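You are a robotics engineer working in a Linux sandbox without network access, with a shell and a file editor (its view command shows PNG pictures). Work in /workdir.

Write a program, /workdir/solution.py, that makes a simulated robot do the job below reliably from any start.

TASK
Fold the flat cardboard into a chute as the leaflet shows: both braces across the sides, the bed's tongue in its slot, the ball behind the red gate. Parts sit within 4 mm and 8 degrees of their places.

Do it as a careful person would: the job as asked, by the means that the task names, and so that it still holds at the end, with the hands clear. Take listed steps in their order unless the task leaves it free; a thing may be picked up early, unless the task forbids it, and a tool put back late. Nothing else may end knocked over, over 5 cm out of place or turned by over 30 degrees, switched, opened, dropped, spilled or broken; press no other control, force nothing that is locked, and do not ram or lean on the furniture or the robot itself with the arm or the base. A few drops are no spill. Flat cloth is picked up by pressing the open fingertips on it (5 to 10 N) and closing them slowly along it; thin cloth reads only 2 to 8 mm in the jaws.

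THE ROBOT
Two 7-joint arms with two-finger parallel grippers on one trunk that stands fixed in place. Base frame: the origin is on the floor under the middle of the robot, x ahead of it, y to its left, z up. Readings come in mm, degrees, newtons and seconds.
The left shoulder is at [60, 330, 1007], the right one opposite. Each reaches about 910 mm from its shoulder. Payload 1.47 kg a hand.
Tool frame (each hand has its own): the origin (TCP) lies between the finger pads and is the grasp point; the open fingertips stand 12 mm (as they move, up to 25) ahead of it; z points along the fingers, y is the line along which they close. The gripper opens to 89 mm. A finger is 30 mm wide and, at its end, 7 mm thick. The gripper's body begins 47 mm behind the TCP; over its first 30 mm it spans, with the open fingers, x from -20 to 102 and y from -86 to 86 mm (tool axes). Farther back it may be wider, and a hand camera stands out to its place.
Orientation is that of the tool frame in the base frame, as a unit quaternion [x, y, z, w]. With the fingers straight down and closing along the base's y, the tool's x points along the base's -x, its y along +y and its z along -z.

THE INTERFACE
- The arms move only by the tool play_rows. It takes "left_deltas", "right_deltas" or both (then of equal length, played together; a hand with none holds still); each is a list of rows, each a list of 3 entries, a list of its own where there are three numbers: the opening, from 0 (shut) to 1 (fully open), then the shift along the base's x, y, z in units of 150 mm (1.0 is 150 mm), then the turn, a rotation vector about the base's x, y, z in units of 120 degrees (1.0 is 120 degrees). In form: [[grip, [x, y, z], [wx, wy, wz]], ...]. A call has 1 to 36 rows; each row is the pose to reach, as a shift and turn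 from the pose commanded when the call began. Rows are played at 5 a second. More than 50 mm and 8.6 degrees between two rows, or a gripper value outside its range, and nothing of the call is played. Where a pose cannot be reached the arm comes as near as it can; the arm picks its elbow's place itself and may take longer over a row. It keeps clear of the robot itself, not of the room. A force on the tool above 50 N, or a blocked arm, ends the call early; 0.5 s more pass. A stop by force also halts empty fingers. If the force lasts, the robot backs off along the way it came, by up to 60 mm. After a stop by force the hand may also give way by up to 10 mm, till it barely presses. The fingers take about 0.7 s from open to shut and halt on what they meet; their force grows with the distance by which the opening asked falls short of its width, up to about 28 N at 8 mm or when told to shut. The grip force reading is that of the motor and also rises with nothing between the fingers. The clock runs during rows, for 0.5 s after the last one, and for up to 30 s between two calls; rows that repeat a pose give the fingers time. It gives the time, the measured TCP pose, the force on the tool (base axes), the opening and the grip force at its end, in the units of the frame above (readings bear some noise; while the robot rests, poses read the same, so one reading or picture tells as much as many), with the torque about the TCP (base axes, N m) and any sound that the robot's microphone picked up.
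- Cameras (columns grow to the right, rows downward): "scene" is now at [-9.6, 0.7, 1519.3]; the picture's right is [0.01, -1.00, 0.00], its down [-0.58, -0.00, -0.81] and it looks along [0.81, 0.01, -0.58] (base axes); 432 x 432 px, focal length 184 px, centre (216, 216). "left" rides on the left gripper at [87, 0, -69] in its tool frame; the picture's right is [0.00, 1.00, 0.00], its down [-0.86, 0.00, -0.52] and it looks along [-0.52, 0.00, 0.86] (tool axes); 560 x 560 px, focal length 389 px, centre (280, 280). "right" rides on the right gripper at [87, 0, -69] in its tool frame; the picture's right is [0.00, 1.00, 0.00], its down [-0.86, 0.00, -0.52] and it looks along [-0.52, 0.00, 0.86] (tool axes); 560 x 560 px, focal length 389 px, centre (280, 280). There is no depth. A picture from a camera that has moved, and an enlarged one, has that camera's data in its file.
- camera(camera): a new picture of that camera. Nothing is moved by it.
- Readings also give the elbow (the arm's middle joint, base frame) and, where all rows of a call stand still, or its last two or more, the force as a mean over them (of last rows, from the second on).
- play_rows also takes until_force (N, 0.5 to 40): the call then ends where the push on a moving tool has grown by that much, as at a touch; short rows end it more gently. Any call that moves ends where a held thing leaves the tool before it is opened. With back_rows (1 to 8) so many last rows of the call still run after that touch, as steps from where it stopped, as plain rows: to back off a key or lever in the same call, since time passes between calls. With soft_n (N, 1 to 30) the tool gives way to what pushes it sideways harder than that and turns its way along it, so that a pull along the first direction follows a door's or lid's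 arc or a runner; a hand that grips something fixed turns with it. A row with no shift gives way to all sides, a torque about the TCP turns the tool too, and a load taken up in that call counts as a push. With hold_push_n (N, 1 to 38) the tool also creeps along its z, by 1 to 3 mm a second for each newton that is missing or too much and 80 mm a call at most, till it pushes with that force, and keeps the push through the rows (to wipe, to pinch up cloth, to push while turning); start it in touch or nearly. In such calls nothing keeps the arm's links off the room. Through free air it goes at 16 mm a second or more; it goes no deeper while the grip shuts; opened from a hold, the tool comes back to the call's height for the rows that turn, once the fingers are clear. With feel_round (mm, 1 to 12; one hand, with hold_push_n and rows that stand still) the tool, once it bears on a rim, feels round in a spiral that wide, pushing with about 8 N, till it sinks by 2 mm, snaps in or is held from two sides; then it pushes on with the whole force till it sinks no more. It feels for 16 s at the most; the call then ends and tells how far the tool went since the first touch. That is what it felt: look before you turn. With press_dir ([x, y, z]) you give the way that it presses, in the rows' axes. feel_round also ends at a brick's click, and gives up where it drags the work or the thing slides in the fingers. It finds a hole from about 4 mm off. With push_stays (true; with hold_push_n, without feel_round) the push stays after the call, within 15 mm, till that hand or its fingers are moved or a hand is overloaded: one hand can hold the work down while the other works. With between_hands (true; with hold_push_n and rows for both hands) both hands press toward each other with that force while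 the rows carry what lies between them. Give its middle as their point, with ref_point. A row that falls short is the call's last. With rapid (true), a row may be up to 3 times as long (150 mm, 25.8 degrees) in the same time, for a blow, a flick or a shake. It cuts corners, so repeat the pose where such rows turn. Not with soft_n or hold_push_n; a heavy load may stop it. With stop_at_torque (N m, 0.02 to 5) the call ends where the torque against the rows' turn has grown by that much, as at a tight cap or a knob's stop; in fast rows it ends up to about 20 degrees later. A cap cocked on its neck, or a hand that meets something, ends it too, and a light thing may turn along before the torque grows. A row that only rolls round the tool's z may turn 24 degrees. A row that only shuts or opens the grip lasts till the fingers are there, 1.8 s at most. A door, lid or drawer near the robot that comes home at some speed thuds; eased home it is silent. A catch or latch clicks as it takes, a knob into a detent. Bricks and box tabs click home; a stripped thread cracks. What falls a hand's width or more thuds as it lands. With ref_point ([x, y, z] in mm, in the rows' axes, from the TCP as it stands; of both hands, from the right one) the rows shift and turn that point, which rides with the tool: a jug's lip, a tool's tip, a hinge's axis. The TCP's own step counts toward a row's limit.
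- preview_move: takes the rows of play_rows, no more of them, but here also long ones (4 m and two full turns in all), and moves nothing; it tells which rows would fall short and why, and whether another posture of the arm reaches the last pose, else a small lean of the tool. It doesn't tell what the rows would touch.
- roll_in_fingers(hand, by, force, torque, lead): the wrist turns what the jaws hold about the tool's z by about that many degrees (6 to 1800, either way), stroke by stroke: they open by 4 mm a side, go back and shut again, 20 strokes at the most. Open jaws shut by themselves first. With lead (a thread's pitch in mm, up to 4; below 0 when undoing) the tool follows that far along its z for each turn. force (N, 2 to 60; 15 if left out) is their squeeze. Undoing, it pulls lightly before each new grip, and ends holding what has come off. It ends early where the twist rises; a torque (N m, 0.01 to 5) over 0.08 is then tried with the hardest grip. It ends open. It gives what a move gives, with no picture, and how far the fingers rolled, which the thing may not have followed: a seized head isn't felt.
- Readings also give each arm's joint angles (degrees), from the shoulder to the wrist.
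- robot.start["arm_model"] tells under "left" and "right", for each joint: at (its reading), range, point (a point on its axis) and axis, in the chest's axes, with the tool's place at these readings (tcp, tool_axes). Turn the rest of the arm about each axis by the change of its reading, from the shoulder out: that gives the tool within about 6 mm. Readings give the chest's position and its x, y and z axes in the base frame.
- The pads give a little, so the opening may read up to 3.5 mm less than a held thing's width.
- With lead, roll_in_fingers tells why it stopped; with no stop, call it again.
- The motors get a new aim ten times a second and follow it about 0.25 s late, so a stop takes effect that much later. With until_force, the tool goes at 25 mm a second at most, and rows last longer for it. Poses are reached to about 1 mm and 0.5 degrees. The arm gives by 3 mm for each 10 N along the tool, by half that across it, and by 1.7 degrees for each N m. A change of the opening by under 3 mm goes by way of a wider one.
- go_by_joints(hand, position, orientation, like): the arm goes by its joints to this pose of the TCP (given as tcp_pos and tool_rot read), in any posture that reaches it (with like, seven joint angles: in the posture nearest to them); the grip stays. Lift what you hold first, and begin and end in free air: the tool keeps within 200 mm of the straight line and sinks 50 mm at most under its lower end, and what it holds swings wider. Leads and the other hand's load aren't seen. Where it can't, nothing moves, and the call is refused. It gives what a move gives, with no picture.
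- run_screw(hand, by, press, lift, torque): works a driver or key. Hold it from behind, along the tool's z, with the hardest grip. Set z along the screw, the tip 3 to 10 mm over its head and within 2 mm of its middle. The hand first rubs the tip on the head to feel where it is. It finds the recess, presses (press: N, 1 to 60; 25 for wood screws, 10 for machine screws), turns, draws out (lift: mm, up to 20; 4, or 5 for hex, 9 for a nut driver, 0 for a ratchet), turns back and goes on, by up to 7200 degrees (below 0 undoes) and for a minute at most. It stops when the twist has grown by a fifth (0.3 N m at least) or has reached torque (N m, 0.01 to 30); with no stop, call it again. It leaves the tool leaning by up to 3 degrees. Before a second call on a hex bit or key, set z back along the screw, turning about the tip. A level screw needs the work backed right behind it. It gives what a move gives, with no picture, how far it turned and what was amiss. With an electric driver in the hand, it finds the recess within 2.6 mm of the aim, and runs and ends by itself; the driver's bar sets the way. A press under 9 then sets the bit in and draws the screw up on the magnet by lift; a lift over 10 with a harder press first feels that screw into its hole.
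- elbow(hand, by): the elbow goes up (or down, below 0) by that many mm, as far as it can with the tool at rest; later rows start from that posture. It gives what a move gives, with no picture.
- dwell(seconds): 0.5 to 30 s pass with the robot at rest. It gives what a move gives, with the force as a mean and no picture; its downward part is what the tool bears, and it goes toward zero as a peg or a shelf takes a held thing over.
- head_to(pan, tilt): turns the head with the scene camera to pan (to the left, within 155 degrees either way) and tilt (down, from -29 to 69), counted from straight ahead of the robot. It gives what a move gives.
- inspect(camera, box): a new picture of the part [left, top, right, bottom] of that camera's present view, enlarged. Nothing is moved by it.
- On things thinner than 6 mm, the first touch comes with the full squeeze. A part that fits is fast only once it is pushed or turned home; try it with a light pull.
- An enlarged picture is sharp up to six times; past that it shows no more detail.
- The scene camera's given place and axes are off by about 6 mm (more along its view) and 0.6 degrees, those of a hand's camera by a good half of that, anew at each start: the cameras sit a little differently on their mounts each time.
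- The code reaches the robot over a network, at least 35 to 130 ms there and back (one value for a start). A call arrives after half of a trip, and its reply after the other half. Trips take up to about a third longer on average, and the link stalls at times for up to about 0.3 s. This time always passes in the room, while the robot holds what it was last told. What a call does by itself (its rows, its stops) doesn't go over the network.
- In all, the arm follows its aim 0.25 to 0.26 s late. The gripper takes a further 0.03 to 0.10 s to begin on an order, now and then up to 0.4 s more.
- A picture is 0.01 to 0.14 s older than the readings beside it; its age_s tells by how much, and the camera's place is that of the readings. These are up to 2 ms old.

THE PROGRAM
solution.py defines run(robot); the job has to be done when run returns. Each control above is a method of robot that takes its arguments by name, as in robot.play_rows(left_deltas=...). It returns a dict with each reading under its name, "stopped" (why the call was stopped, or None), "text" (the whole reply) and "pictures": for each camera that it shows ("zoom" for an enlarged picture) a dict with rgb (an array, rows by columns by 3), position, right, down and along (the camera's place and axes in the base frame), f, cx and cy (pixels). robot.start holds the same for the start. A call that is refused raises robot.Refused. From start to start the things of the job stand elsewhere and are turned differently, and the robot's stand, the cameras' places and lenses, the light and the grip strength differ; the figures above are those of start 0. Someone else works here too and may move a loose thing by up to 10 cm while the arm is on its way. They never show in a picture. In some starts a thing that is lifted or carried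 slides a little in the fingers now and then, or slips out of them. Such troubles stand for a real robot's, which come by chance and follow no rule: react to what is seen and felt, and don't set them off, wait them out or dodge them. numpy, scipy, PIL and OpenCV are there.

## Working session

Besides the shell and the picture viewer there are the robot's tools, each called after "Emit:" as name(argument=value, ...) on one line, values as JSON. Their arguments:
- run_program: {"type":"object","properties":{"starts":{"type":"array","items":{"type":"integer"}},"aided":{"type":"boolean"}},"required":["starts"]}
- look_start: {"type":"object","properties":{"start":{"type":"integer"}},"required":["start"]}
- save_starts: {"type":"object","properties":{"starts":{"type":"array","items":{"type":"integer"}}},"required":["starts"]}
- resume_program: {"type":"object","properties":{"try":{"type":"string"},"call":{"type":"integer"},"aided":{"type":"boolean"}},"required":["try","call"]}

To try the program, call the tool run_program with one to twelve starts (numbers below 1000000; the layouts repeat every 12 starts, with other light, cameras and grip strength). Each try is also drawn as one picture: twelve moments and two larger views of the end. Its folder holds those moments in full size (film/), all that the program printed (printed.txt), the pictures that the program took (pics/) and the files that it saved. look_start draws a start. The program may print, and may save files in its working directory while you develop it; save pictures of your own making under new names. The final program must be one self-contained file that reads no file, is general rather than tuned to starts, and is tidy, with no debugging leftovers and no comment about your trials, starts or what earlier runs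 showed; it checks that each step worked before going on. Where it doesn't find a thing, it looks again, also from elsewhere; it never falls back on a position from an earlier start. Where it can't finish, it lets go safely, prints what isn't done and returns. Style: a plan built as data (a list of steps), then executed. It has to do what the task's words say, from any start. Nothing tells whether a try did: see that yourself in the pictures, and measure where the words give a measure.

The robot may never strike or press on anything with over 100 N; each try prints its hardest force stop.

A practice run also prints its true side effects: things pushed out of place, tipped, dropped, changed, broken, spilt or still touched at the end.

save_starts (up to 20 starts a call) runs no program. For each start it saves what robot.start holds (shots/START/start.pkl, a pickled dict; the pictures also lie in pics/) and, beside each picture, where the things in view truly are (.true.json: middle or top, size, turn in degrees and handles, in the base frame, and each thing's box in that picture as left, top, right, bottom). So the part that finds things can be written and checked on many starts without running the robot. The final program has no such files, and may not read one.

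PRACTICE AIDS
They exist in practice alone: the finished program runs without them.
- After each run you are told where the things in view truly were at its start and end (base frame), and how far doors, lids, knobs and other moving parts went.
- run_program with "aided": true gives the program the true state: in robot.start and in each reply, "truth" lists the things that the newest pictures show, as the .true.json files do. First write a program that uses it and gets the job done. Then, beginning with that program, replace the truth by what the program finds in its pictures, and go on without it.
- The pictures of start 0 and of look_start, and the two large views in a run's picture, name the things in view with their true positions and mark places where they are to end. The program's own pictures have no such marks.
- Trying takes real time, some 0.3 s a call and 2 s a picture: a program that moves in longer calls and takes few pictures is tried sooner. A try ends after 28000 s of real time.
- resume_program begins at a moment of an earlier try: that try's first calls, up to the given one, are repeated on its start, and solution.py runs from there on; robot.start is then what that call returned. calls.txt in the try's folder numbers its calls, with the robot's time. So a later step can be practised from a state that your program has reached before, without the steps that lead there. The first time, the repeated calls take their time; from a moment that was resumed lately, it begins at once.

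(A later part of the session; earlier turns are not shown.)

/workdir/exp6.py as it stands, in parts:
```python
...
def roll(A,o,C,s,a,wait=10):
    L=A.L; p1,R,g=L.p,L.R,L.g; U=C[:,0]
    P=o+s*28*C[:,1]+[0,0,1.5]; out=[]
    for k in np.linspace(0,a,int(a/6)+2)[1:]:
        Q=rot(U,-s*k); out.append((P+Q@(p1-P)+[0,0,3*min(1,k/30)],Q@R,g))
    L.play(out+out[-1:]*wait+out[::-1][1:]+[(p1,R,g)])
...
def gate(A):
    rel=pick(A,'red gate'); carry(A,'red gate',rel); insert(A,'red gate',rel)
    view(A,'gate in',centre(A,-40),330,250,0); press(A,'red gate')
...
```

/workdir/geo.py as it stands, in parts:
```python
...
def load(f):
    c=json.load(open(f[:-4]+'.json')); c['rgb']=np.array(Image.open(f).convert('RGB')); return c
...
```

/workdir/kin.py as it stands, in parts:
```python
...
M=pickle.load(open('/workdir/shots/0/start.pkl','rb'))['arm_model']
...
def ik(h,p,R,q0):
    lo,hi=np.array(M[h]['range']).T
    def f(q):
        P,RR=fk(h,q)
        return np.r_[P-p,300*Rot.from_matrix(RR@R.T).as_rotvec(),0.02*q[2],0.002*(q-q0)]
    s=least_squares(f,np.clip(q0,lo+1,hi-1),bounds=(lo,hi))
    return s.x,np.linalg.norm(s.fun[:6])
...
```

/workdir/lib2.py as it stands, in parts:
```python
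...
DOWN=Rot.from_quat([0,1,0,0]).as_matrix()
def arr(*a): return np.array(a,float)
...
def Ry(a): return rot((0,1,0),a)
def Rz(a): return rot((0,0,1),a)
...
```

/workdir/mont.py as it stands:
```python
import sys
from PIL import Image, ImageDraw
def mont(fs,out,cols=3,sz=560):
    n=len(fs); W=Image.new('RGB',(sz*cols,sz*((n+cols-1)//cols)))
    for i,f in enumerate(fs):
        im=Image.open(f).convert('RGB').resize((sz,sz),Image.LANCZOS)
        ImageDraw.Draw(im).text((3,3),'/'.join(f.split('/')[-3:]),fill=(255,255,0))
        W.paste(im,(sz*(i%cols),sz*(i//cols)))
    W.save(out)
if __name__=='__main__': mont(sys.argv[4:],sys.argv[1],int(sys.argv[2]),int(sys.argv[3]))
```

```bash
cd /workdir; for d in $(ls -d runs/* | sort -V | tail -12); do echo $d $(grep -h "LOST\|REFUSED\|STOP\|  !\|TIME" $d/log.txt | cut -c1-130 | tr '\n' ';') $(grep -h HELD $d/log.txt | sed 's/HELD [a-z]* [a-z]*//; s/  */ /g' | tr '\n' ' '); done
```

```text
runs/046_start12 REFUSED tall brace it found no way there; nothing moved;LOST red gate lift2 [528.7 9.9 898.6];LOST at [566.0, 9.0, 784.0] -2.0 4;TIME 88.72048258781433; [ 56.5 0.9 -16.3] 0 [-0.7 -0.1 -8.7] 24
runs/046_start13 REFUSED tall brace it found no way there; nothing moved;TIME 109.2397530078888; [ 56.2 -0.2 -14.5] 0 [54.8 0. -5.2] 0 [ 0.4 0.5 -8. ] 78
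runs/046_start14 REFUSED tall brace it found no way there; nothing moved; STOP stopped in row 3 (left hand): the held thing left the tool; the commanded pose is now the measured one;LOST low brace lift2 stopped in row 3 (left hand): the held thing left the tool; [ 668. -106.1 854.6];LOST at [724.0, -109.0, 767.0] -6.0 2;TIME 87.92764282226562; [55.1 -0.1 -4.9] 0 [ 1.4 0.3 -7.8] 25
runs/046_start15 LOST tall brace lift2 [ 665.9 -138.3 907.9];LOST at [682.0, -111.0, 758.0] 9.0 90;LOST red gate down [475. 314. 851.8];LOST at [529.0, 315.0, 772.0] 0.0 0;TIME 104.35342788696289; [ 56.6 0.5 -19. ] 1 [-0.2 -0.3 -8.8] 53
runs/046_start16 REFUSED tall brace it found no way there; nothing moved;TIME 99.3936824798584; [ 54.8 0.4 -16.9] 1 [55.9 0.3 -4.2] 0 [-1.1 -0.5 -7.6] 25
runs/046_start17 REFUSED tall brace it found no way there; nothing moved;TIME 97.19576072692871; [ 58.2 -1.1 -11.8] 1 [55.5 0.3 -4.5] 0 [-2.9 0. -4.3] 24
runs/046_start18 REFUSED tall brace it found no way there; nothing moved;TIME 101.7937159538269; [ 48. 0. -15.3] 0 [55.8 0.4 -5.7] 0 [-0.4 0.1 -7.9] 25
runs/046_start19 REFUSED tall brace it found no way there; nothing moved;TIME 103.31932306289673; [ 52.7 1.8 -18.2] 0 [ 53.7 0.2 -23.7] 4 [ 0. -0.3 -7.8] 25
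runs/046_start20 REFUSED tall brace it found no way there; nothing moved; STOP stopped in row 3 (left hand): the held thing left the tool; the commanded pose is now the measured one;LOST low brace lift2 stopped in row 3 (left hand): the held thing left the tool; [567.8 -47.1 849.9];LOST at [623.0, -51.0, 767.0] -4.0 2;TIME 97.9337739944458; [56. 0.1 -4.7] 0 [-0.1 0. -8. ] 25
runs/046_start21 TIME 131.1699857711792; [ 62.9 -0.2 -13.8] 0 [ 58.5 0.1 -13.8] 0 [55.7 0.5 -5.1] 0 [ 0.1 0.2 -8.4] 25
runs/046_start22 REFUSED tall brace it found no way there; nothing moved;TIME 104.53672003746033; [ 55.1 1.7 -18.8] 0 [55.5 0.4 -5.1] 0 [-0.2 0.4 -7.2] 25
runs/046_start23 REFUSED tall brace it found no way there; nothing moved;TIME 109.60247206687927; [ 54.6 -0.1 -20. ] 0 [55. -0.6 -4.3] 0 [ 1. 0.2 -8. ] 25
```

```bash
cd /workdir; sed -n 4,11p runs/046_start21/log.txt | cut -c1-170; sed -n 4,9p runs/046_start22/log.txt | cut -c1-170; cat > k7.py <<'E'
from kin import *
from lib2 import *
np.set_printoptions(precision=0,suppress=True)
for X in (520,555):
  for tilt in (22,30,35,45):
    for y in (225,390):
      R=Ry(-tilt)@Rz(180)@DOWN; o=[]
      for z in (0,60,150):
        p=arr(X-34,y,740+45+z)-R@arr(15,0,24.4); b=np.degrees(np.arctan2(330-p[1],p[0]-60))
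        q,e=ik('left',p,R,np.array([-b,0,0,130,0,10,-b])); o.append((q,round(e)))
      print(X,tilt,y,*[f'{q}{e}' for q,e in o])
print(M['left']['point'],M['left']['tcp'])
E
python k7.py | sed 's/\.//g; s/  */ /g'
```

```text
joints left [63.0, 70.7, -29.3, 39.1, -19.5, 52.9, 75.9] [215.6, 84.3, 1060.6] [-1.  -0.9  0.4] None
AT tall brace [705.0, -220.0, 785.0] [705.0, -220.0, 785.0] [-0.4  0.  -0.5]
GRIP 2.5 [-0.8  0.1  0.3] [ 0.2 -0.6  0.3]
joints left [-6.8, -23.3, -11.0, 170.0, -36.3, -16.6, 20.6] [-9.9, 331.9, 1296.1] [-0.2 -0.1  0.1] None
DOWN [-0.7  0.2 -0.4] [-12.1, 22.2, 2.9, 168.1, -7.5, -58.2, -3.1] [214.7, 361.1, 1261.8]
HELD tall brace [ 62.9  -0.2 -13.8] 0
joints left [46.0, 58.8, -2.4, 51.2, -20.4, 57.2, 63.1] [257.0, 131.8, 1115.0] [-0.3 -0.7  0.4] None
AT low brace [699.0, -150.0, 767.0] [699.0, -150.0, 767.0] [-0.2 -0.2 -0.1]
joints left [76.3, 36.1, -42.3, 106.8, -45.2, 12.4, 87.5] [146.0, 141.3, 1221.9] [0.3 0.3 0.2] None
AT tall brace [662.0, -77.0, 785.0] [662.0, -77.0, 785.0] [ 0.2 -0.4  0.1]
GRIP 2.7 [-0.2  0.7 -0.2] [ 0.  -0.4  0.7]
REFUSED tall brace it found no way there; nothing moved
joints left [28.4, 29.1, 5.5, 103.0, -30.1, 30.3, 54.5] [221.0, 232.7, 1237.6] [-0.  -1.2  0.5] None
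AT low brace [670.0, -6.0, 767.0] [669.0, -5.0, 767.0] [ 0.4 -0.1 -0.1]
520 22 225 [ 8 3 0 153 -52 4 60]0 [ 13 -10 1 155 -21 14 34]0 [ 16 -23 1 149 -11 33 25]0
520 22 390 [ -1 2 0 156 46 1 -47]0 [ -7 -12 -0 158 13 13 -20]0 [ -9 -25 -0 151 6 32 -14]0
520 30 225 [ 6 5 0 146 -111 4 117]0 [ 8 -9 1 157 -58 5 65]0 [ 15 -26 1 156 -21 22 33]0
520 30 390 [ 1 5 -1 145 128 0 -128]0 [ 0 -11 -1 161 48 0 -49]0 [ -9 -28 -1 159 12 20 -20]0
520 35 225 [ 10 5 1 146 -132 8 141]0 [-44 -17 56 164 -31 -10 48]0 [ 13 -27 1 160 -31 15 42]0
520 35 390 [-18 9 -0 166 -21 -30 3]0 [-27 -5 -1 160 -68 -17 43]0 [ -7 -29 -1 163 19 13 -25]0
520 45 225 [ 30 21 0 165 28 -50 4]0 [ 34 3 0 166 42 -37 -10]0 [ 7 -26 1 160 -78 5 84]0
520 45 390 [-18 21 -0 168 -16 -53 -3]0 [-21 0 -0 171 -25 -37 5]0 [ 6 -27 -2 163 74 -3 -72]0
555 22 225 [ 9 7 -0 147 -44 5 52]0 [ 13 -4 0 149 -20 14 31]0 [ 15 -15 0 143 -11 31 23]0
555 22 390 [ -3 6 0 151 36 2 -38]0 [ -7 -5 -0 151 12 13 -19]0 [ -8 -17 -0 145 6 30 -13]0
555 30 225 [ 5 10 0 141 -105 3 110]0 [ 7 -3 0 151 -56 5 62]0 [ 14 -18 1 150 -20 20 32]0
555 30 390 [-18 9 0 156 -33 -17 16]0 [ -0 -5 -0 154 47 0 -48]0 [ -8 -20 -0 153 12 18 -19]0
555 35 225 [ 8 10 1 140 -129 7 137]0 [ 5 -2 0 147 -93 3 97]0 [ 12 -19 1 154 -32 13 42]0
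555 35 390 [-16 12 -0 159 -21 -27 5]0 [ 3 -2 0 146 103 -2 -101]0 [ -6 -21 -1 157 20 10 -25]0
555 45 225 [ 27 23 0 159 26 -46 1]0 [ -95 -116 74 148 -51 -92 132]0 [ 6 -17 0 152 -85 4 90]0
555 45 390 [-16 22 -0 162 -15 -49 -1]0 [-18 5 -0 165 -23 -35 6]0 [ 22 -21 -21 161 46 -9 -50]0
[[600, 3300, 00], [600, 3300, 00], [-180, 3909, 2758], [283, 3730, 2928], [3478, 2332, 2520], [3478, 2332, 2520], [4168, 2012, 1550]] [4168, 2012, 52]
```

```bash
cd /workdir; ls runs/046_start15/pics | head -20 | tr '\n' ' '; cat > col.py <<'E'
import numpy as np, cv2, glob
from PIL import Image
fs=[sorted(glob.glob(f'runs/046_start{s}/pics/*_right.png'))[1] for s in range(12,24)]
fl=[f'shots/{s}/pics/000_left.png' for s in range(12)]
W=np.zeros((600,1800,3),np.uint8)
for k,files in enumerate((fs,fl)):
  for i,f in enumerate(files):
    im=np.array(Image.open(f).convert('RGB')); x=cv2.GaussianBlur(im.astype(np.float32),(0,0),1.0)+6
    a=np.log(x[...,0]/x[...,1]); b=np.log(x[...,2]/x[...,1])
    g=(a<-.08)&(b<.08)&(x[...,1]>70); ta,tb=np.median(a[g]),np.median(b[g]); print('%.2f %.2f %d'%(ta,tb,np.median(x[...,1][g])),end=' | ')
    a=a-ta; b=b-tb
    X=np.clip(((a+.6)*330).astype(int),0,899)+900*k; Y=np.clip(((1.0-b)*250).astype(int),0,599)
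    m=np.random.rand(*a.shape)<.15
    W[Y[m],X[m]]=np.clip(im[m]*1.2+20,0,255)
  for v in np.arange(-.5,2.1,.25): cv2.line(W,(int((v+.6)*330)+900*k,0),(int((v+.6)*330)+900*k,599),(60,60,60)); cv2.putText(W,'%.2f'%v,(int((v+.6)*330)+900*k,12),0,.4,(255,255,255))
  for v in np.arange(-1.25,1,.25): cv2.line(W,(900*k,int((1-v)*250)),(900*k+899,int((1-v)*250)),(60,60,60)); cv2.putText(W,'%.2f'%v,(900*k,int((1-v)*250)),0,.4,(255,255,255))
Image.fromarray(W).save('m.png')
E
python col.py; python mont.py m2.png 4 420 $(for s in 12 14 17 21; do ls runs/046_start$s/pics/*_right.png | sed -n 2p; done) $(ls runs/046_start15/pics/*_left.png | sed -n 2,5p)
```

```text
000_left.json 000_left.png 000_right.json 000_right.png 000_scene.json 000_scene.png 004_right.json 004_right.png 009_left.json 009_left.png 019_left.json 019_left.png 022_left.json 022_left.png 033_left.json 033_left.png 040_left.json 040_left.png 054_left.json 054_left.png -0.15 -0.07 184 | 
numpy/_core/fromnumeric.py:3860: RuntimeWarning: Mean of empty slice.
  return _methods._mean(a, axis=axis, dtype=dtype,
numpy/_core/_methods.py:144: RuntimeWarning: invalid value encountered in divide
  ret = ret.dtype.type(ret / rcount)
Traceback (most recent call last):
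  File "/workdir/col.py", line 10, in <module>
    g=(a<-.08)&(b<.08)&(x[...,1]>70); ta,tb=np.median(a[g]),np.median(b[g]); print('%.2f %.2f %d'%(ta,tb,np.median(x[...,1][g])),end=' | ')
                                                                                   ~~~~~~~~~~~~~~^~~~~~~~~~~~~~~~~~~~~~~~~~~~~~~
ValueError: cannot convert float NaN to integer
```

View /workdir/m.png

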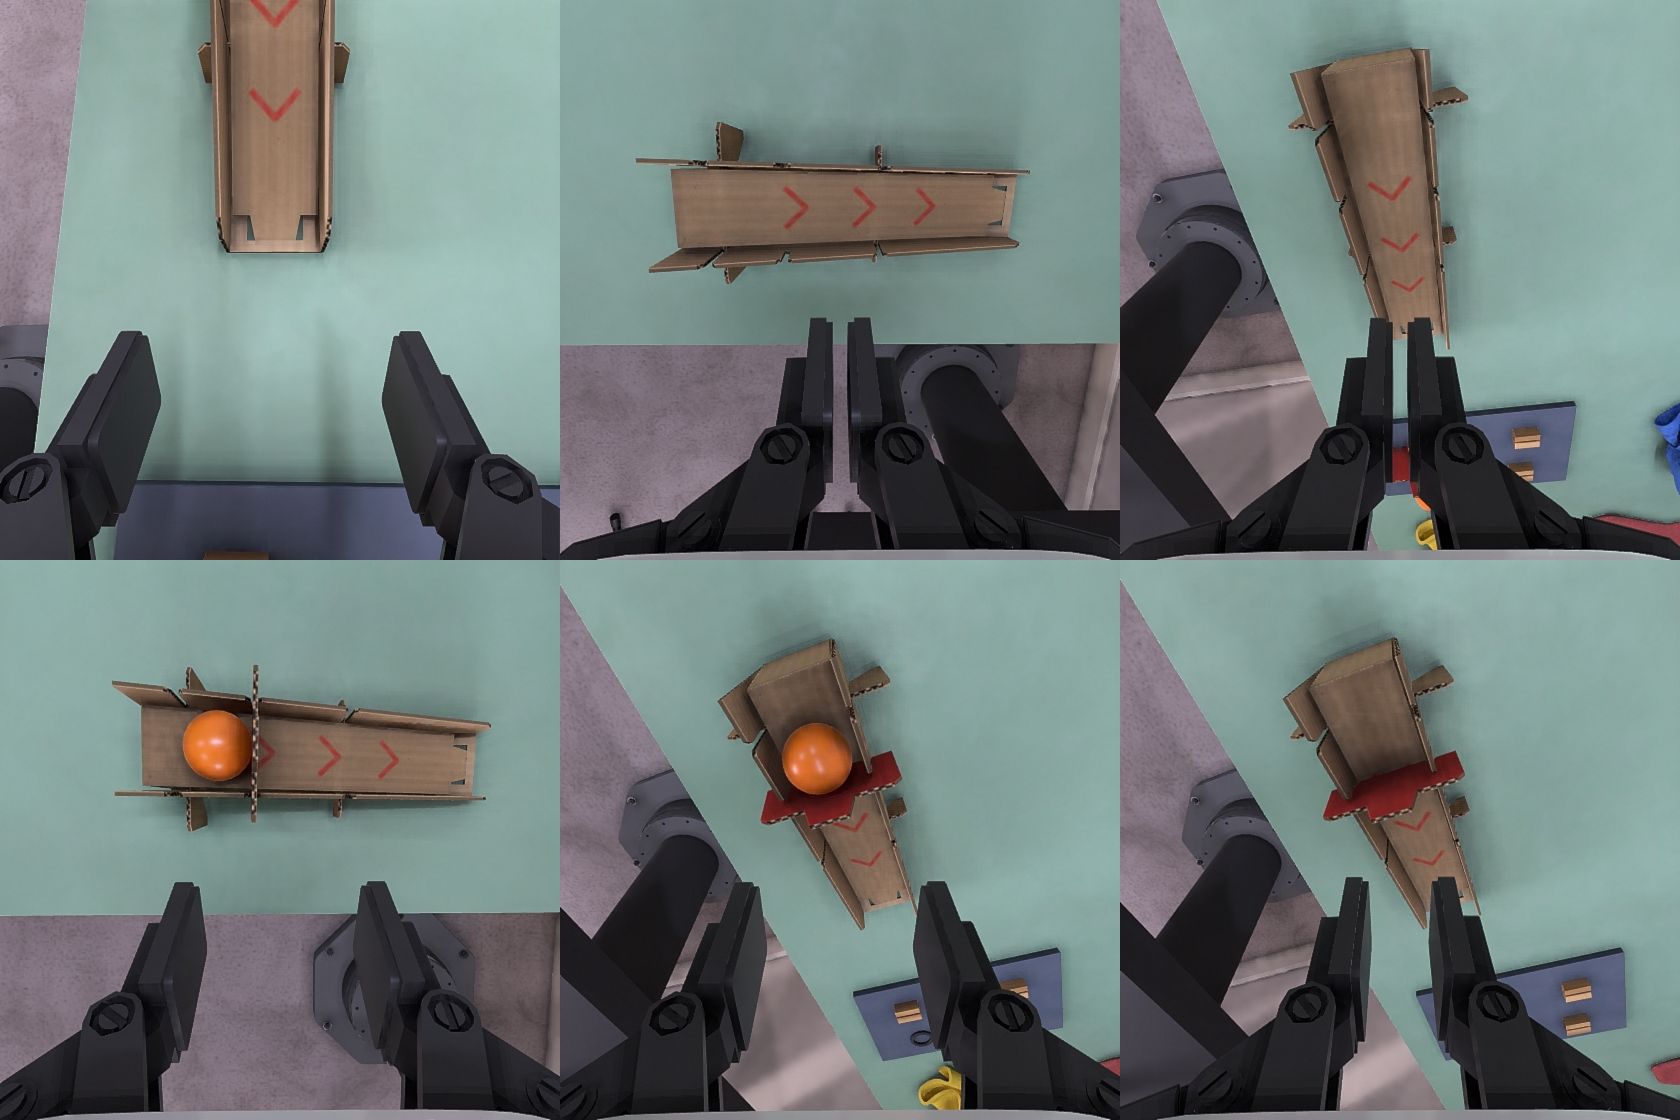

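View /workdir/m2.png

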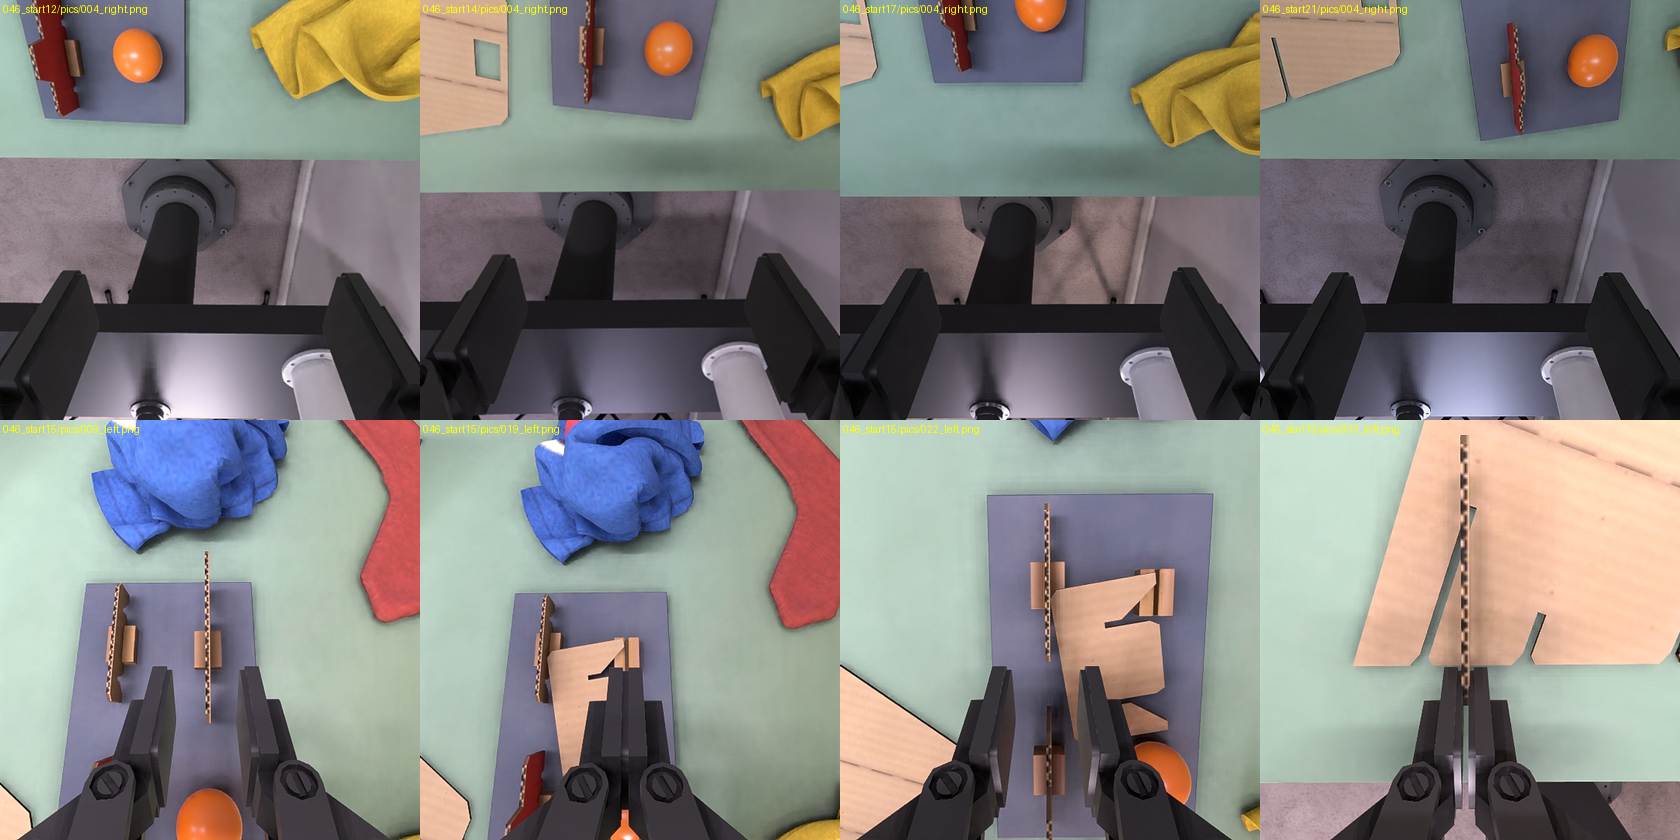

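```bash
cd /workdir; sed -i 's/g=(a<-.08)&(b<.08)&(x\[...,1\]>70); ta,tb=np.median(a\[g\]),np.median(b\[g\])/g=(a+b<-.06)\&(a<.06)\&(b<.06)\&(b>-.35)\&(x[...,1]>70); ta,tb=np.median(a[g]),np.median(b[g])/; s/fl=.*/fl=[sorted(glob.glob(f"runs\/046_start{s}\/pics\/*_left.png"))[1] for s in range(12,24)]/' col.py; python col.py; python mont.py m2.png 6 250 $(for s in $(seq 12 23); do ls runs/046_start$s/pics/*_left.png | sed -n 2p; done)
```

```text
-0.15 -0.07 183 | -0.05 -0.20 134 | -0.12 -0.08 158 | -0.13 -0.07 200 | -0.19 -0.01 161 | -0.17 -0.03 156 | -0.14 -0.12 199 | -0.15 -0.04 185 | -0.12 -0.10 183 | -0.16 -0.06 146 | -0.14 -0.09 165 | -0.15 -0.08 178 | -0.20 -0.04 181 | -0.07 -0.20 143 | -0.10 -0.09 154 | -0.10 -0.07 204 | -0.22 -0.02 153 | -0.21 -0.01 135 | -0.10 -0.16 193 | -0.13 -0.06 172 | -0.13 -0.08 153 | -0.12 -0.11 139 | -0.12 -0.10 176 | -0.17 -0.05 164 | 
```

View /workdir/m.png

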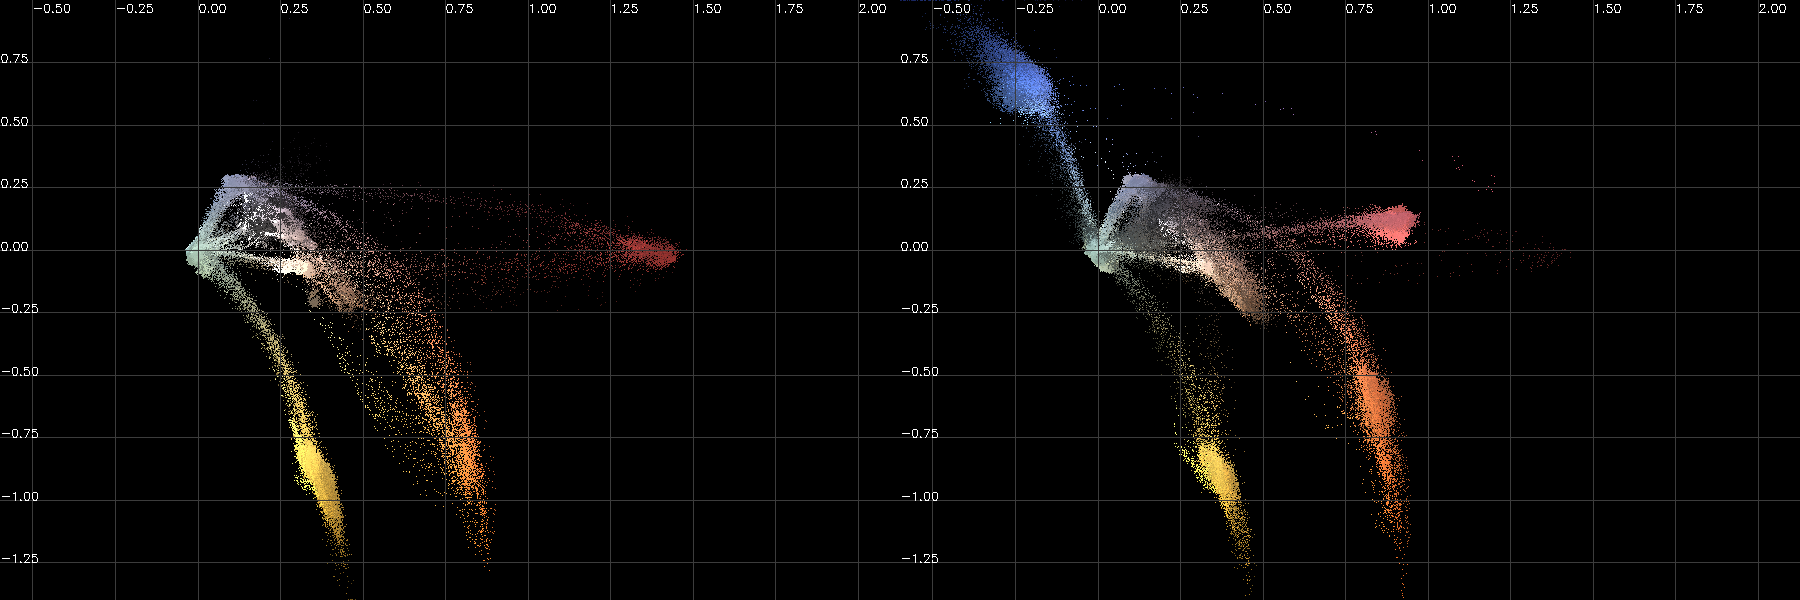

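View /workdir/m2.png

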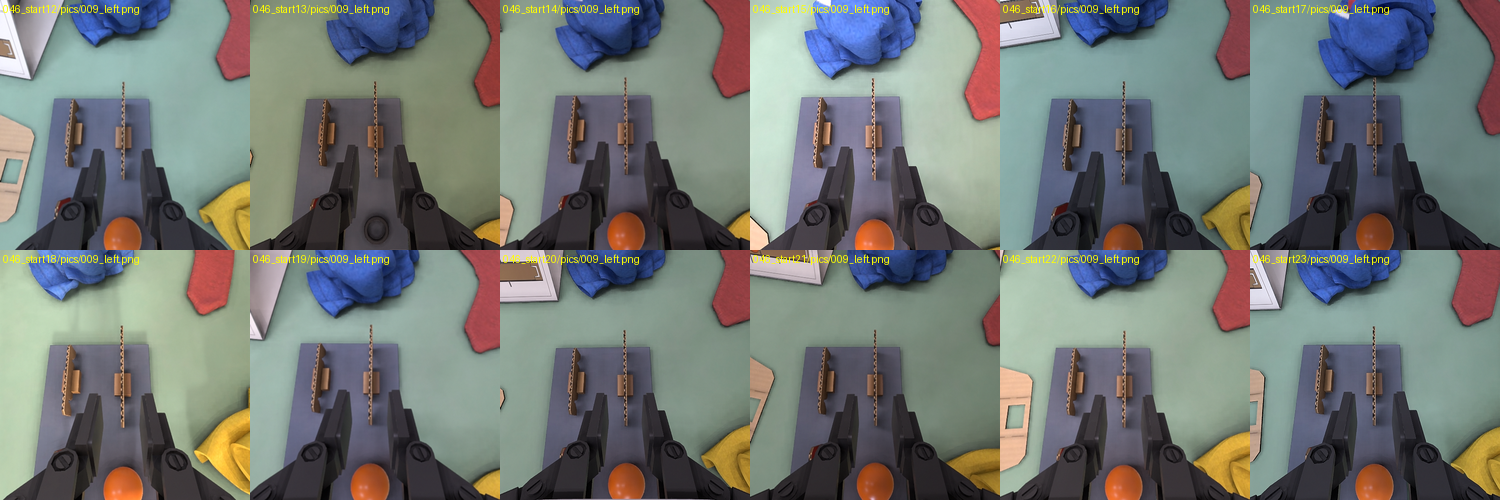

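```bash
mkdir -p /workdir/src; cd /workdir; cat > src/a_geometry.py <<'E'
"""Folds the flat cardboard into a ball chute and sets the ball behind its gate.

The left hand's camera finds everything by fitting outlines of the card, the parts board and the
loose parts to its pictures. The left hand does the folding and fitting, the right hand steadies
the card. PLAN, at the end of the file, lists the steps, each with the check that it has worked.

Units are mm, degrees and newtons. The chute's own frame has its origin under the middle of its
floor, u along it toward the tongue's slot, v across it away from the robot, and z up.
"""
import math
from collections import namedtuple

import cv2
import numpy as np
from scipy.optimize import least_squares
from scipy.spatial.transform import Rotation

# ---------------------------------------------------------------------------------- geometry

UP = np.array([0.0, 0.0, 1.0])
FINGERS_DOWN = np.diag([-1.0, 1.0, -1.0])


def vec(*values):
    return np.array(values, float)


def cos(degrees):
    return math.cos(math.radians(degrees))


def sin(degrees):
    return math.sin(math.radians(degrees))


def turn(axis, degrees):
    """The rotation about a unit axis."""
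    return cv2.Rodrigues(np.asarray(axis, float) * math.radians(degrees))[0]


def rx(degrees):
    return turn((1, 0, 0), degrees)


def ry(degrees):
    return turn((0, 1, 0), degrees)


def rz(degrees):
    return turn((0, 0, 1), degrees)


def rotation_vector(matrix):
    return Rotation.from_matrix(matrix).as_rotvec(degrees=True)


def heading(direction):
    return math.degrees(math.atan2(direction[1], direction[0]))


def spanned(first, second):
    """Axes whose first two columns are the given unit vectors."""
    return np.column_stack([first, second, np.cross(first, second)])


class Frame(namedtuple("Frame", "origin axes")):
    def at(self, *local):
        return self.origin + self.axes @ local

    def local(self, point):
        return self.axes.T @ (point - self.origin)


class Shape:
    """A flat outline with a thickness, and points spread along its rim."""

    def __init__(self, corners, thickness=3.0, spacing=4.0):
        self.corners = np.array(corners, float)
        self.thickness = thickness
        edges = np.roll(self.corners, -1, 0) - self.corners
        winding = np.sign(np.sum(self.corners[:, 0] * edges[:, 1] - self.corners[:, 1] * edges[:, 0]))
        points, outward = [], []
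        for start, edge in zip(self.corners, edges):
            length = np.linalg.norm(edge)
            count = round(length / spacing)
            points += [start + edge * (k + 0.5) / count for k in range(count)]
            outward += [winding * vec(edge[1], -edge[0]) / length for _ in range(count)]
        self.points, self.outward = np.array(points), np.array(outward)
        self.faces = np.array([[(*c, side * thickness / 2) for c in self.corners] for side in (-1, 1)])


def mirrored(half):
    return half + [(-a, b) for a, b in reversed(half)]


# ------------------------------------------------------------------------ the kit's measures

TABLE = 740.0
HALF_FLOOR, HALF_LENGTH = 28.0, 130.0
WALL_LENGTH, BED_LENGTH = 85.0, 264.0
BOARD_TOP = TABLE + 10
BALL_RADIUS = 21.5
NEAR, FAR = -1, 1

GREEN, BLUE, BROWN, RED, ORANGE = range(1, 6)


def side_height(u):
    return 121 - 0.343 * (u + HALF_LENGTH)


def side_outline():
    corners = [(-HALF_LENGTH, 0), (-HALF_LENGTH, side_height(-HALF_LENGTH))]
    for u, bottom in ((-100, 36.5), (-55, 70), (10, 16.3)):
        throat = side_height(u) - 6
        corners += [(u - 5, side_height(u - 5)), (u - 2, throat), (u - 2, bottom),
                    (u + 2, bottom), (u + 2, throat), (u + 5, side_height(u + 5))]
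    return corners + [(122, side_height(122)), (HALF_LENGTH, 24), (HALF_LENGTH, 0)]


SIDE = Shape(side_outline())
FLOOR = Shape(mirrored([(0, -130), (28, -130), (28, 130), (0, 130), (0, 122), (16.5, 122), (16.5, 98), (0, 98)]))
WALL = Shape(mirrored([(26, 0), (26, WALL_LENGTH)]), spacing=6)
BED = Shape(mirrored([(26, 0), (26, 249), (15, 249), (12, BED_LENGTH)]), spacing=6)
BOARD = Shape(mirrored([(125, -75), (125, 75)]), thickness=10, spacing=8)
HOLDER = Shape(mirrored([(15.5, 0), (15.5, 14)]), thickness=20)

# A plate's frame lies at the middle of its lower edge: x along that edge, y up its face.
# holder: its place on the board; slit, seat: the u and z of its lower edge in the chute;
# wing: where on it the fingers' corner goes; lean: how far the hand leans while it holds it.
Plate = namedtuple("Plate", "name shape colour height holder slit seat wing lean")

TALL_BRACE = Plate("tall brace", Shape(mirrored(
    [(22.5, 0), (26, 6), (26, 35), (30, 35), (30, 24), (49, 0), (56, 0), (56, 62), (51, 67)])),
    BROWN, 67, holder=(60, -35), slit=-100, seat=3, wing=(-34, 42), lean=45)
LOW_BRACE = Plate("low brace", Shape(mirrored(
    [(22.5, 0), (26, 6), (26, 15.3), (30, 15.3), (30, 10.5), (39, 0), (46, 0), (46, 25), (41, 30)])),
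    BROWN, 30, holder=(65, 35), slit=10, seat=3, wing=(-32.5, 13), lean=24)
GATE = Plate("red gate", Shape(mirrored(
    [(24, 0), (26, 3), (26, 7), (30, 7), (30, 3), (32, 0), (46, 0), (46, 40), (41, 45), (16, 45), (12, 65)])),
    RED, 65, holder=(-65, 35), slit=-55, seat=64.5, wing=(-32.5, 20), lean=22)
PLATES = (TALL_BRACE, LOW_BRACE, GATE)


class Card(namedtuple("Card", "x y yaw near far wall bed")):
    """The cardboard's place and the angles of its four folds."""

    @property
    def frame(self):
        return Frame(vec(self.x, self.y, TABLE), rz(self.yaw))

    def side(self, which):
        return self.near if which == NEAR else self.far

    def seat(self, plate):
        frame = self.frame
        return Frame(frame.at(plate.slit, 0, plate.seat), spanned(frame.axes[:, 1], UP))

    def solids(self):
        frame = self.frame
        u, v = frame.axes.T[:2]
        solids = [(FLOOR, Frame(frame.at(0, 0, 1.5), spanned(v, u)))]
        for s in (NEAR, FAR):
            rise = s * v * cos(self.side(s)) + UP * sin(self.side(s))
            solids.append((SIDE, Frame(frame.at(0, s * HALF_FLOOR, 1.5), spanned(u, rise))))
        hinge = frame.at(-HALF_LENGTH, 0, 1.5)
        for shape, angle in ((WALL, self.wall), (BED, self.wall + self.bed)):
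            rise = -u * cos(angle) + UP * sin(angle)
            solids.append((shape, Frame(hinge, spanned(v, rise))))
            hinge = hinge + WALL_LENGTH * rise
        return solids


class Board(namedtuple("Board", "x y yaw")):
    """The place of the board that the loose parts stand on."""

    @property
    def frame(self):
        return Frame(vec(self.x, self.y, BOARD_TOP), rz(self.yaw))

    def stand(self, plate, rise=2):
        frame = self.frame
        return Frame(frame.at(*plate.holder, rise), spanned(frame.axes[:, 0], UP))

    def solids(self):
        return [(BOARD, Frame(self.frame.at(0, 0, -BOARD.thickness / 2), self.frame.axes))]

    def holders(self):
        return [(HOLDER, self.stand(plate, 0)) for plate in PLATES]
E
cat > src/b_vision.py <<'E'


# ------------------------------------------------------------------------------------ vision

# What a thing's outline is told by: its own colours, those behind it, and the mix of red, green
# and blue that falls off at its rim.
Looks = namedtuple("Looks", "inside outside mix")
LOOKS = {BROWN: Looks((BROWN, RED, ORANGE), (GREEN, BLUE), (1, -1, 0)),
         RED: Looks((RED,), (GREEN, BLUE, BROWN), (1, -1, 0)),
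         BLUE: Looks((BLUE,), (GREEN,), (0, -1, 1))}

Fit = namedtuple("Fit", "values support count")


def colour_classes(rgb):
    """Names each pixel's colour, taking the table's green as the reference for the light."""
    smooth = cv2.GaussianBlur(rgb, (0, 0), 0.8) + 6
    light = smooth[..., 1]
    red, blue = np.log(smooth[..., 0] / light), np.log(smooth[..., 2] / light)
    table = (red + blue < -0.06) & (red < 0.06) & (blue < 0.06) & (blue > -0.35) & (light > 70)
    classes = np.zeros(light.shape, np.uint8)
    if table.sum() < 1000:
        return classes
    red, blue, light = red - np.median(red[table]), blue - np.median(blue[table]), light / np.median(light[table])
    classes[(abs(red) < 0.13) & (abs(blue) < 0.13) & (red + blue < 0.17) & (light > 0.3)] = GREEN
    classes[(red > -0.04) & (blue - red > 0.06) & (blue > 0.15) & (blue < 0.4) & (light > 0.25)] = BLUE
    classes[(red > 0.17) & (red - blue > 0.27) & (blue < -0.02) & (blue > -0.45)] = BROWN
    classes[(red > 0.68) & (blue > -0.3)] = RED
    classes[(red > 0.62) & (red < 1.15) & (blue <= -0.3)] = ORANGE
    return classes


class View:
    """A picture with its camera's place, corrected by how the camera sits on its mount."""

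    def __init__(self, picture, mount):
        self.rgb = np.asarray(picture["rgb"], np.float32)
        self.classes = colour_classes(self.rgb)
        self.size = len(self.rgb)
        self.centre = vec(picture["cx"], picture["cy"]) - 0.5
        self.given = picture["f"], Frame(vec(*picture["position"]),
                                         np.column_stack([picture[k] for k in ("right", "down", "along")]))
        self.remount(mount)

    def remount(self, mount):
        """mount: the camera's shift (mm) and turn (degrees) in its own axes, and its lens's error (%)."""
        focal, frame = self.given
        self.focal = focal * (1 + mount[6] / 100)
        self.origin = frame.at(*mount[:3])
        self.axes = frame.axes @ cv2.Rodrigues(np.radians(mount[3:6]))[0]

    def project(self, points):
        seen = (points - self.origin) @ self.axes
        return self.centre + self.focal * seen[..., :2] / np.maximum(seen[..., 2:], 20)

    def ray(self, pixel):
        direction = self.axes @ vec(*(pixel - self.centre) / self.focal, 1)
        return direction / np.linalg.norm(direction)

    def point_at_height(self, pixel, z):
        direction = self.ray(pixel)
        return self.origin + direction * (z - self.origin[2]) / min(direction[2], -0.05)

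    def read(self, image, pixels, interpolation=cv2.INTER_NEAREST):
        pixels = np.atleast_2d(pixels[..., 0]).astype(np.float32), np.atleast_2d(pixels[..., 1]).astype(np.float32)
        return cv2.remap(image, *pixels, interpolation)

    def colour_at(self, points):
        return self.read(self.classes, self.project(np.atleast_2d(points)))[0]

    def silhouette(self, solids, shrink=1):
        mask = np.zeros((self.size // shrink,) * 2, np.uint8)
        for shape, frame in solids:
            faces = np.round(self.project(frame.origin + shape.faces @ frame.axes.T) * 16 / shrink).astype(np.int32)
            for face in faces:
                cv2.fillPoly(mask, [face], 1, shift=4)
            if shape.thickness > 5 or shrink == 1:
                following = np.roll(faces, -1, 1)
                for rim in np.stack([faces[0], following[0], following[1], faces[1]], 1):
                    cv2.fillConvexPoly(mask, rim, 1, shift=4)
        return mask

    def evidence(self, looks, known=()):
        """+1 where a thing of these looks may be, -1 where it is not, 0 where that is hidden or explained."""
        votes = np.isin(self.classes, looks.inside).astype(np.float32) - np.isin(self.classes, looks.outside)
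        votes[(cv2.dilate(self.silhouette(known), np.ones((5, 5), np.uint8)) > 0) & (votes > 0)] = 0
        return votes

    def blobs(self, mask, height, least_area):
        """The middles and areas (mm2) of a mask's patches, as if they lay at that height; largest first."""
        mask = cv2.morphologyEx(mask.astype(np.uint8), cv2.MORPH_OPEN, np.ones((3, 3), np.uint8))
        _, _, stats, middles = cv2.connectedComponentsWithStats(mask)
        found = []
        for pixels, middle in zip(stats[1:, cv2.CC_STAT_AREA], middles[1:]):
            point = self.point_at_height(middle, height)
            area = pixels * ((point - self.origin) @ self.axes[:, 2] / self.focal) ** 2
            if area > least_area:
                found.append((point, area))
        return sorted(found, key=lambda blob: -blob[1])


def search(model, start, spread, views, votes, rounds=12, tries=50):
    """The values near start whose silhouette gathers the most votes in the views, and that sum."""
    random = np.random.default_rng(0)
    votes = [cv2.resize(v, None, fx=0.5, fy=0.5, interpolation=cv2.INTER_AREA) for v in votes]
    start, spread = vec(*start), vec(*spread)

    def score(step):
        solids = model(start + step * spread)
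        return sum(float(v[view.silhouette(solids, 2) > 0].sum()) for view, v in zip(views, votes)) - 2 * step @ step

    mean, width = np.zeros(len(start)), np.ones(len(start))
    best = [(score(mean), mean)]
    for _ in range(rounds):
        steps = mean + width * random.standard_normal((tries, len(start)))
        best = sorted(best[:3] + [(score(step), step) for step in steps], key=lambda s: -s[0])[:8]
        elite = np.array([step for _, step in best])
        mean, width = elite.mean(0), 0.35 * width + 0.65 * elite.std(0)
    return start + best[0][1] * spread, best[0][0]


def rim_points(solids, index, local):
    origins, axes = (np.array(column) for column in zip(*(frame for _, frame in solids)))
    return origins[index] + np.einsum("nij,nj->ni", axes[index], local)


def find_rims(view, solids, known, looks, reach):
    """Looks across the solids' silhouette for the picture's edges, up to reach pixels to each side.

    Gives, for each edge found, its solid and point on it, the edge's normal and place along that,
    and also how many points of the silhouette could be judged at all.
    """
    index, local, outward = [], [], []
    for k, (shape, frame) in enumerate(solids):
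        eye = frame.local(view.origin)
        rim_shows = np.sum((eye[:2] - shape.points) * shape.outward, 1) > 0
        face = np.where(rim_shows, -1, 1) * np.sign(eye[2]) * shape.thickness / 2
        index += [k] * len(face)
        local.append(np.column_stack([shape.points, face]))
        outward.append(np.column_stack([shape.outward, 0 * face]))
    index, local, outward = np.array(index), np.vstack(local), np.vstack(outward)
    pixels = view.project(rim_points(solids, index, local))
    along = view.project(rim_points(solids, index, local + np.cross(outward, UP))) - pixels
    normals = along[:, ::-1] * (1, -1) / np.maximum(np.linalg.norm(along, axis=1, keepdims=True), 1e-9)
    own = view.silhouette(solids)
    covered = own | cv2.dilate(view.silhouette(known), np.ones((3, 3), np.uint8))
    normals *= np.where(view.read(own, pixels + 2.5 * normals)[0] > 0, -1, 1)[:, None]
    free = (view.read(covered, pixels + 2.5 * normals)[0] == 0) & (view.read(own, pixels - 1.5 * normals)[0] > 0)

    offsets = np.arange(-reach - 3, reach + 3.1, 0.5)
    scan = pixels[:, None] + offsets[:, None] * normals[:, None]
    signal = view.read(cv2.GaussianBlur(view.rgb @ np.float32(looks.mix), (0, 0), 0.7), scan, cv2.INTER_LINEAR)
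    classes = view.read(view.classes, scan)
    inside, outside = np.isin(classes, looks.inside), np.isin(classes, looks.outside)
    fall = signal[:, 4:-8] - signal[:, 8:-4]
    offsets = offsets[6:-6]
    likely = (inside[:, :-12] | inside[:, 3:-9]) & (outside[:, 12:] | outside[:, 10:-2])
    strength = np.where(likely, fall, 0) * np.exp(-0.5 * (offsets / reach) ** 2)
    peak = strength.argmax(1)
    weights = np.maximum(fall - 0.5 * fall[np.arange(len(peak)), peak, None], 0) * (abs(offsets - offsets[peak, None]) < 2)
    found = free & (strength.max(1) > 2)
    place = np.sum(pixels * normals, 1) + weights @ offsets / np.maximum(weights.sum(1), 1e-9)
    judged = free & (inside | outside)[:, 0] & (inside | outside)[:, -1]
    return index[found], local[found], normals[found], place[found], np.sum(judged | found)


def refine(model, start, spread, views, looks, known=(), reaches=(8, 4, 3, 3)):
    """Fits the model's silhouette to the edges in the views; spread is how sure start is."""
    start, spread = vec(*start), vec(*spread)
    step = np.zeros(len(start))
    for reach in reaches:
        solids = model(start + step * spread)
        rims = [find_rims(view, solids, known, looks, reach) for view in views]

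        def misses(step):
            solids = model(start + step * spread)
            return np.concatenate([np.sum(view.project(rim_points(solids, index, local)) * normals, 1) - place
                                   for view, (index, local, normals, place, _) in zip(views, rims)] + [step])

        step = least_squares(misses, step, loss="cauchy", f_scale=reach / 4, diff_step=None, max_nfev=15).x
    count = int(np.sum(abs(misses(step)[:-len(step)]) < 1.5))
    return Fit(start + step * spread, count / max(sum(rim[-1] for rim in rims), 1), count)


def fit(model, starts, spread, views, looks, known=()):
    """The best fit that is found from any of the starts."""
    votes = [view.evidence(looks, known) for view in views]
    values, _ = max((search(model, start, spread, views, votes) for start in starts), key=lambda found: found[1])
    return refine(model, values, spread, views, looks, known)
E
cat > vt.py <<'E'
import pickle,time,sys
exec(open('/workdir/src/a_geometry.py').read()+open('/workdir/src/b_vision.py').read())
from PIL import Image
np.set_printoptions(precision=1,suppress=True,linewidth=200)
def truth_card(T):
    k=T['fold-up chute']; g=lambda n:T.get('fold-up chute '+n,{}).get('now',0)
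    return Card(*k['centre'][:2],k['yaw'],g('near side'),g('far side'),g('back wall'),g('long bed'))
def draw(v,solids,z=1):
    im=cv2.resize(v.rgb.astype(np.uint8),None,fx=z,fy=z,interpolation=cv2.INTER_CUBIC)
    for s,f in solids:
        for face in v.project(f.origin+s.faces@f.axes.T): cv2.polylines(im,[np.round(((face+.5)*z-.5)*16).astype(np.int32)],True,(255,0,255),1,cv2.LINE_AA,4)
    return im
PAL=np.array([(0,0,0),(0,160,0),(0,0,255),(200,160,100),(255,0,0),(255,255,0)],np.uint8)
def calib(views,c0):
    def model(t):
        for v in views: v.remount(t[3:])
        return Card(*t[:3],0,0,0,0).solids()
    f=refine(model,[*c0[:3]]+[0]*7,[20,20,5,4,4,4,.5,.5,.5,.5],views,LOOKS[BROWN],reaches=(12,8,4,3,3)); model(f.values); return f
if __name__=='__main__':
    S=pickle.load(open('runs/044_start10/shots.pkl','rb')); m=np.zeros(7)
    flat=[s for s in S if s[0] in('s0','s1','s2','s3','s4')]; V=[View(s[2],m) for s in flat]
    t=time.time(); b=V[0].blobs(V[0].classes==BROWN,743,5000); print(b)
    f=fit(lambda t:Card(*t,0,0,0,0).solids(),[(b[0][0][0],b[0][0][1]-70,-90)],(25,30,12),V[:1],LOOKS[BROWN]); print(f,time.time()-t)
    for sel in ([0,1,2,3,4],[0,1,3],[1,2,3],[0,1,2]):
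        g=calib([V[i] for i in sel],f.values); print(np.round(g.values,2).tolist(),g[1:],time.time()-t)
    g=calib(V,f.values); m=g.values[3:]; print(truth_card(flat[0][4]))
    Image.fromarray(np.hstack([draw(V[2],Card(*g.values[:3],0,0,0,0).solids(),3)[:1000,100:1600],np.vstack([PAL[V[0].classes][:500],PAL[V[3].classes][:500]])])).save('m.png')
E
python vt.py
```

```text
[(array([621.8, 255.1, 743. ]), np.float64(61690.7769504709)), (array([676.3, -97. , 743. ]), np.float64(5445.991047482823))]
Fit(values=array([623.8, 196.4, -88.1]), support=np.float64(0.9192708333333334), count=353) 0.7984588146209717
[623.43, 192.63, -88.18, -1.14, 0.57, -5.12, -0.08, 0.49, 0.21, -0.07] (np.float64(0.9756980351602895), 1887) 1.2911779880523682
[623.37, 192.65, -88.1, -0.66, 0.5, -5.5, -0.09, 0.45, 0.09, 0.05] (np.float64(0.9644405897658282), 1112) 1.6798813343048096
[623.51, 192.63, -88.03, -1.31, 0.21, -5.75, -0.14, 0.54, 0.06, 0.13] (np.float64(0.9834847233691164), 1191) 2.0334067344665527
[623.4, 192.5, -88.15, -1.18, 0.96, -5.37, -0.04, 0.51, 0.18, 0.05] (np.float64(0.9677966101694915), 1142) 2.4799413681030273
Card(x=623.0, y=193.0, yaw=-88.0, near=0.0, far=0.0, wall=-0.0, bed=0)
```

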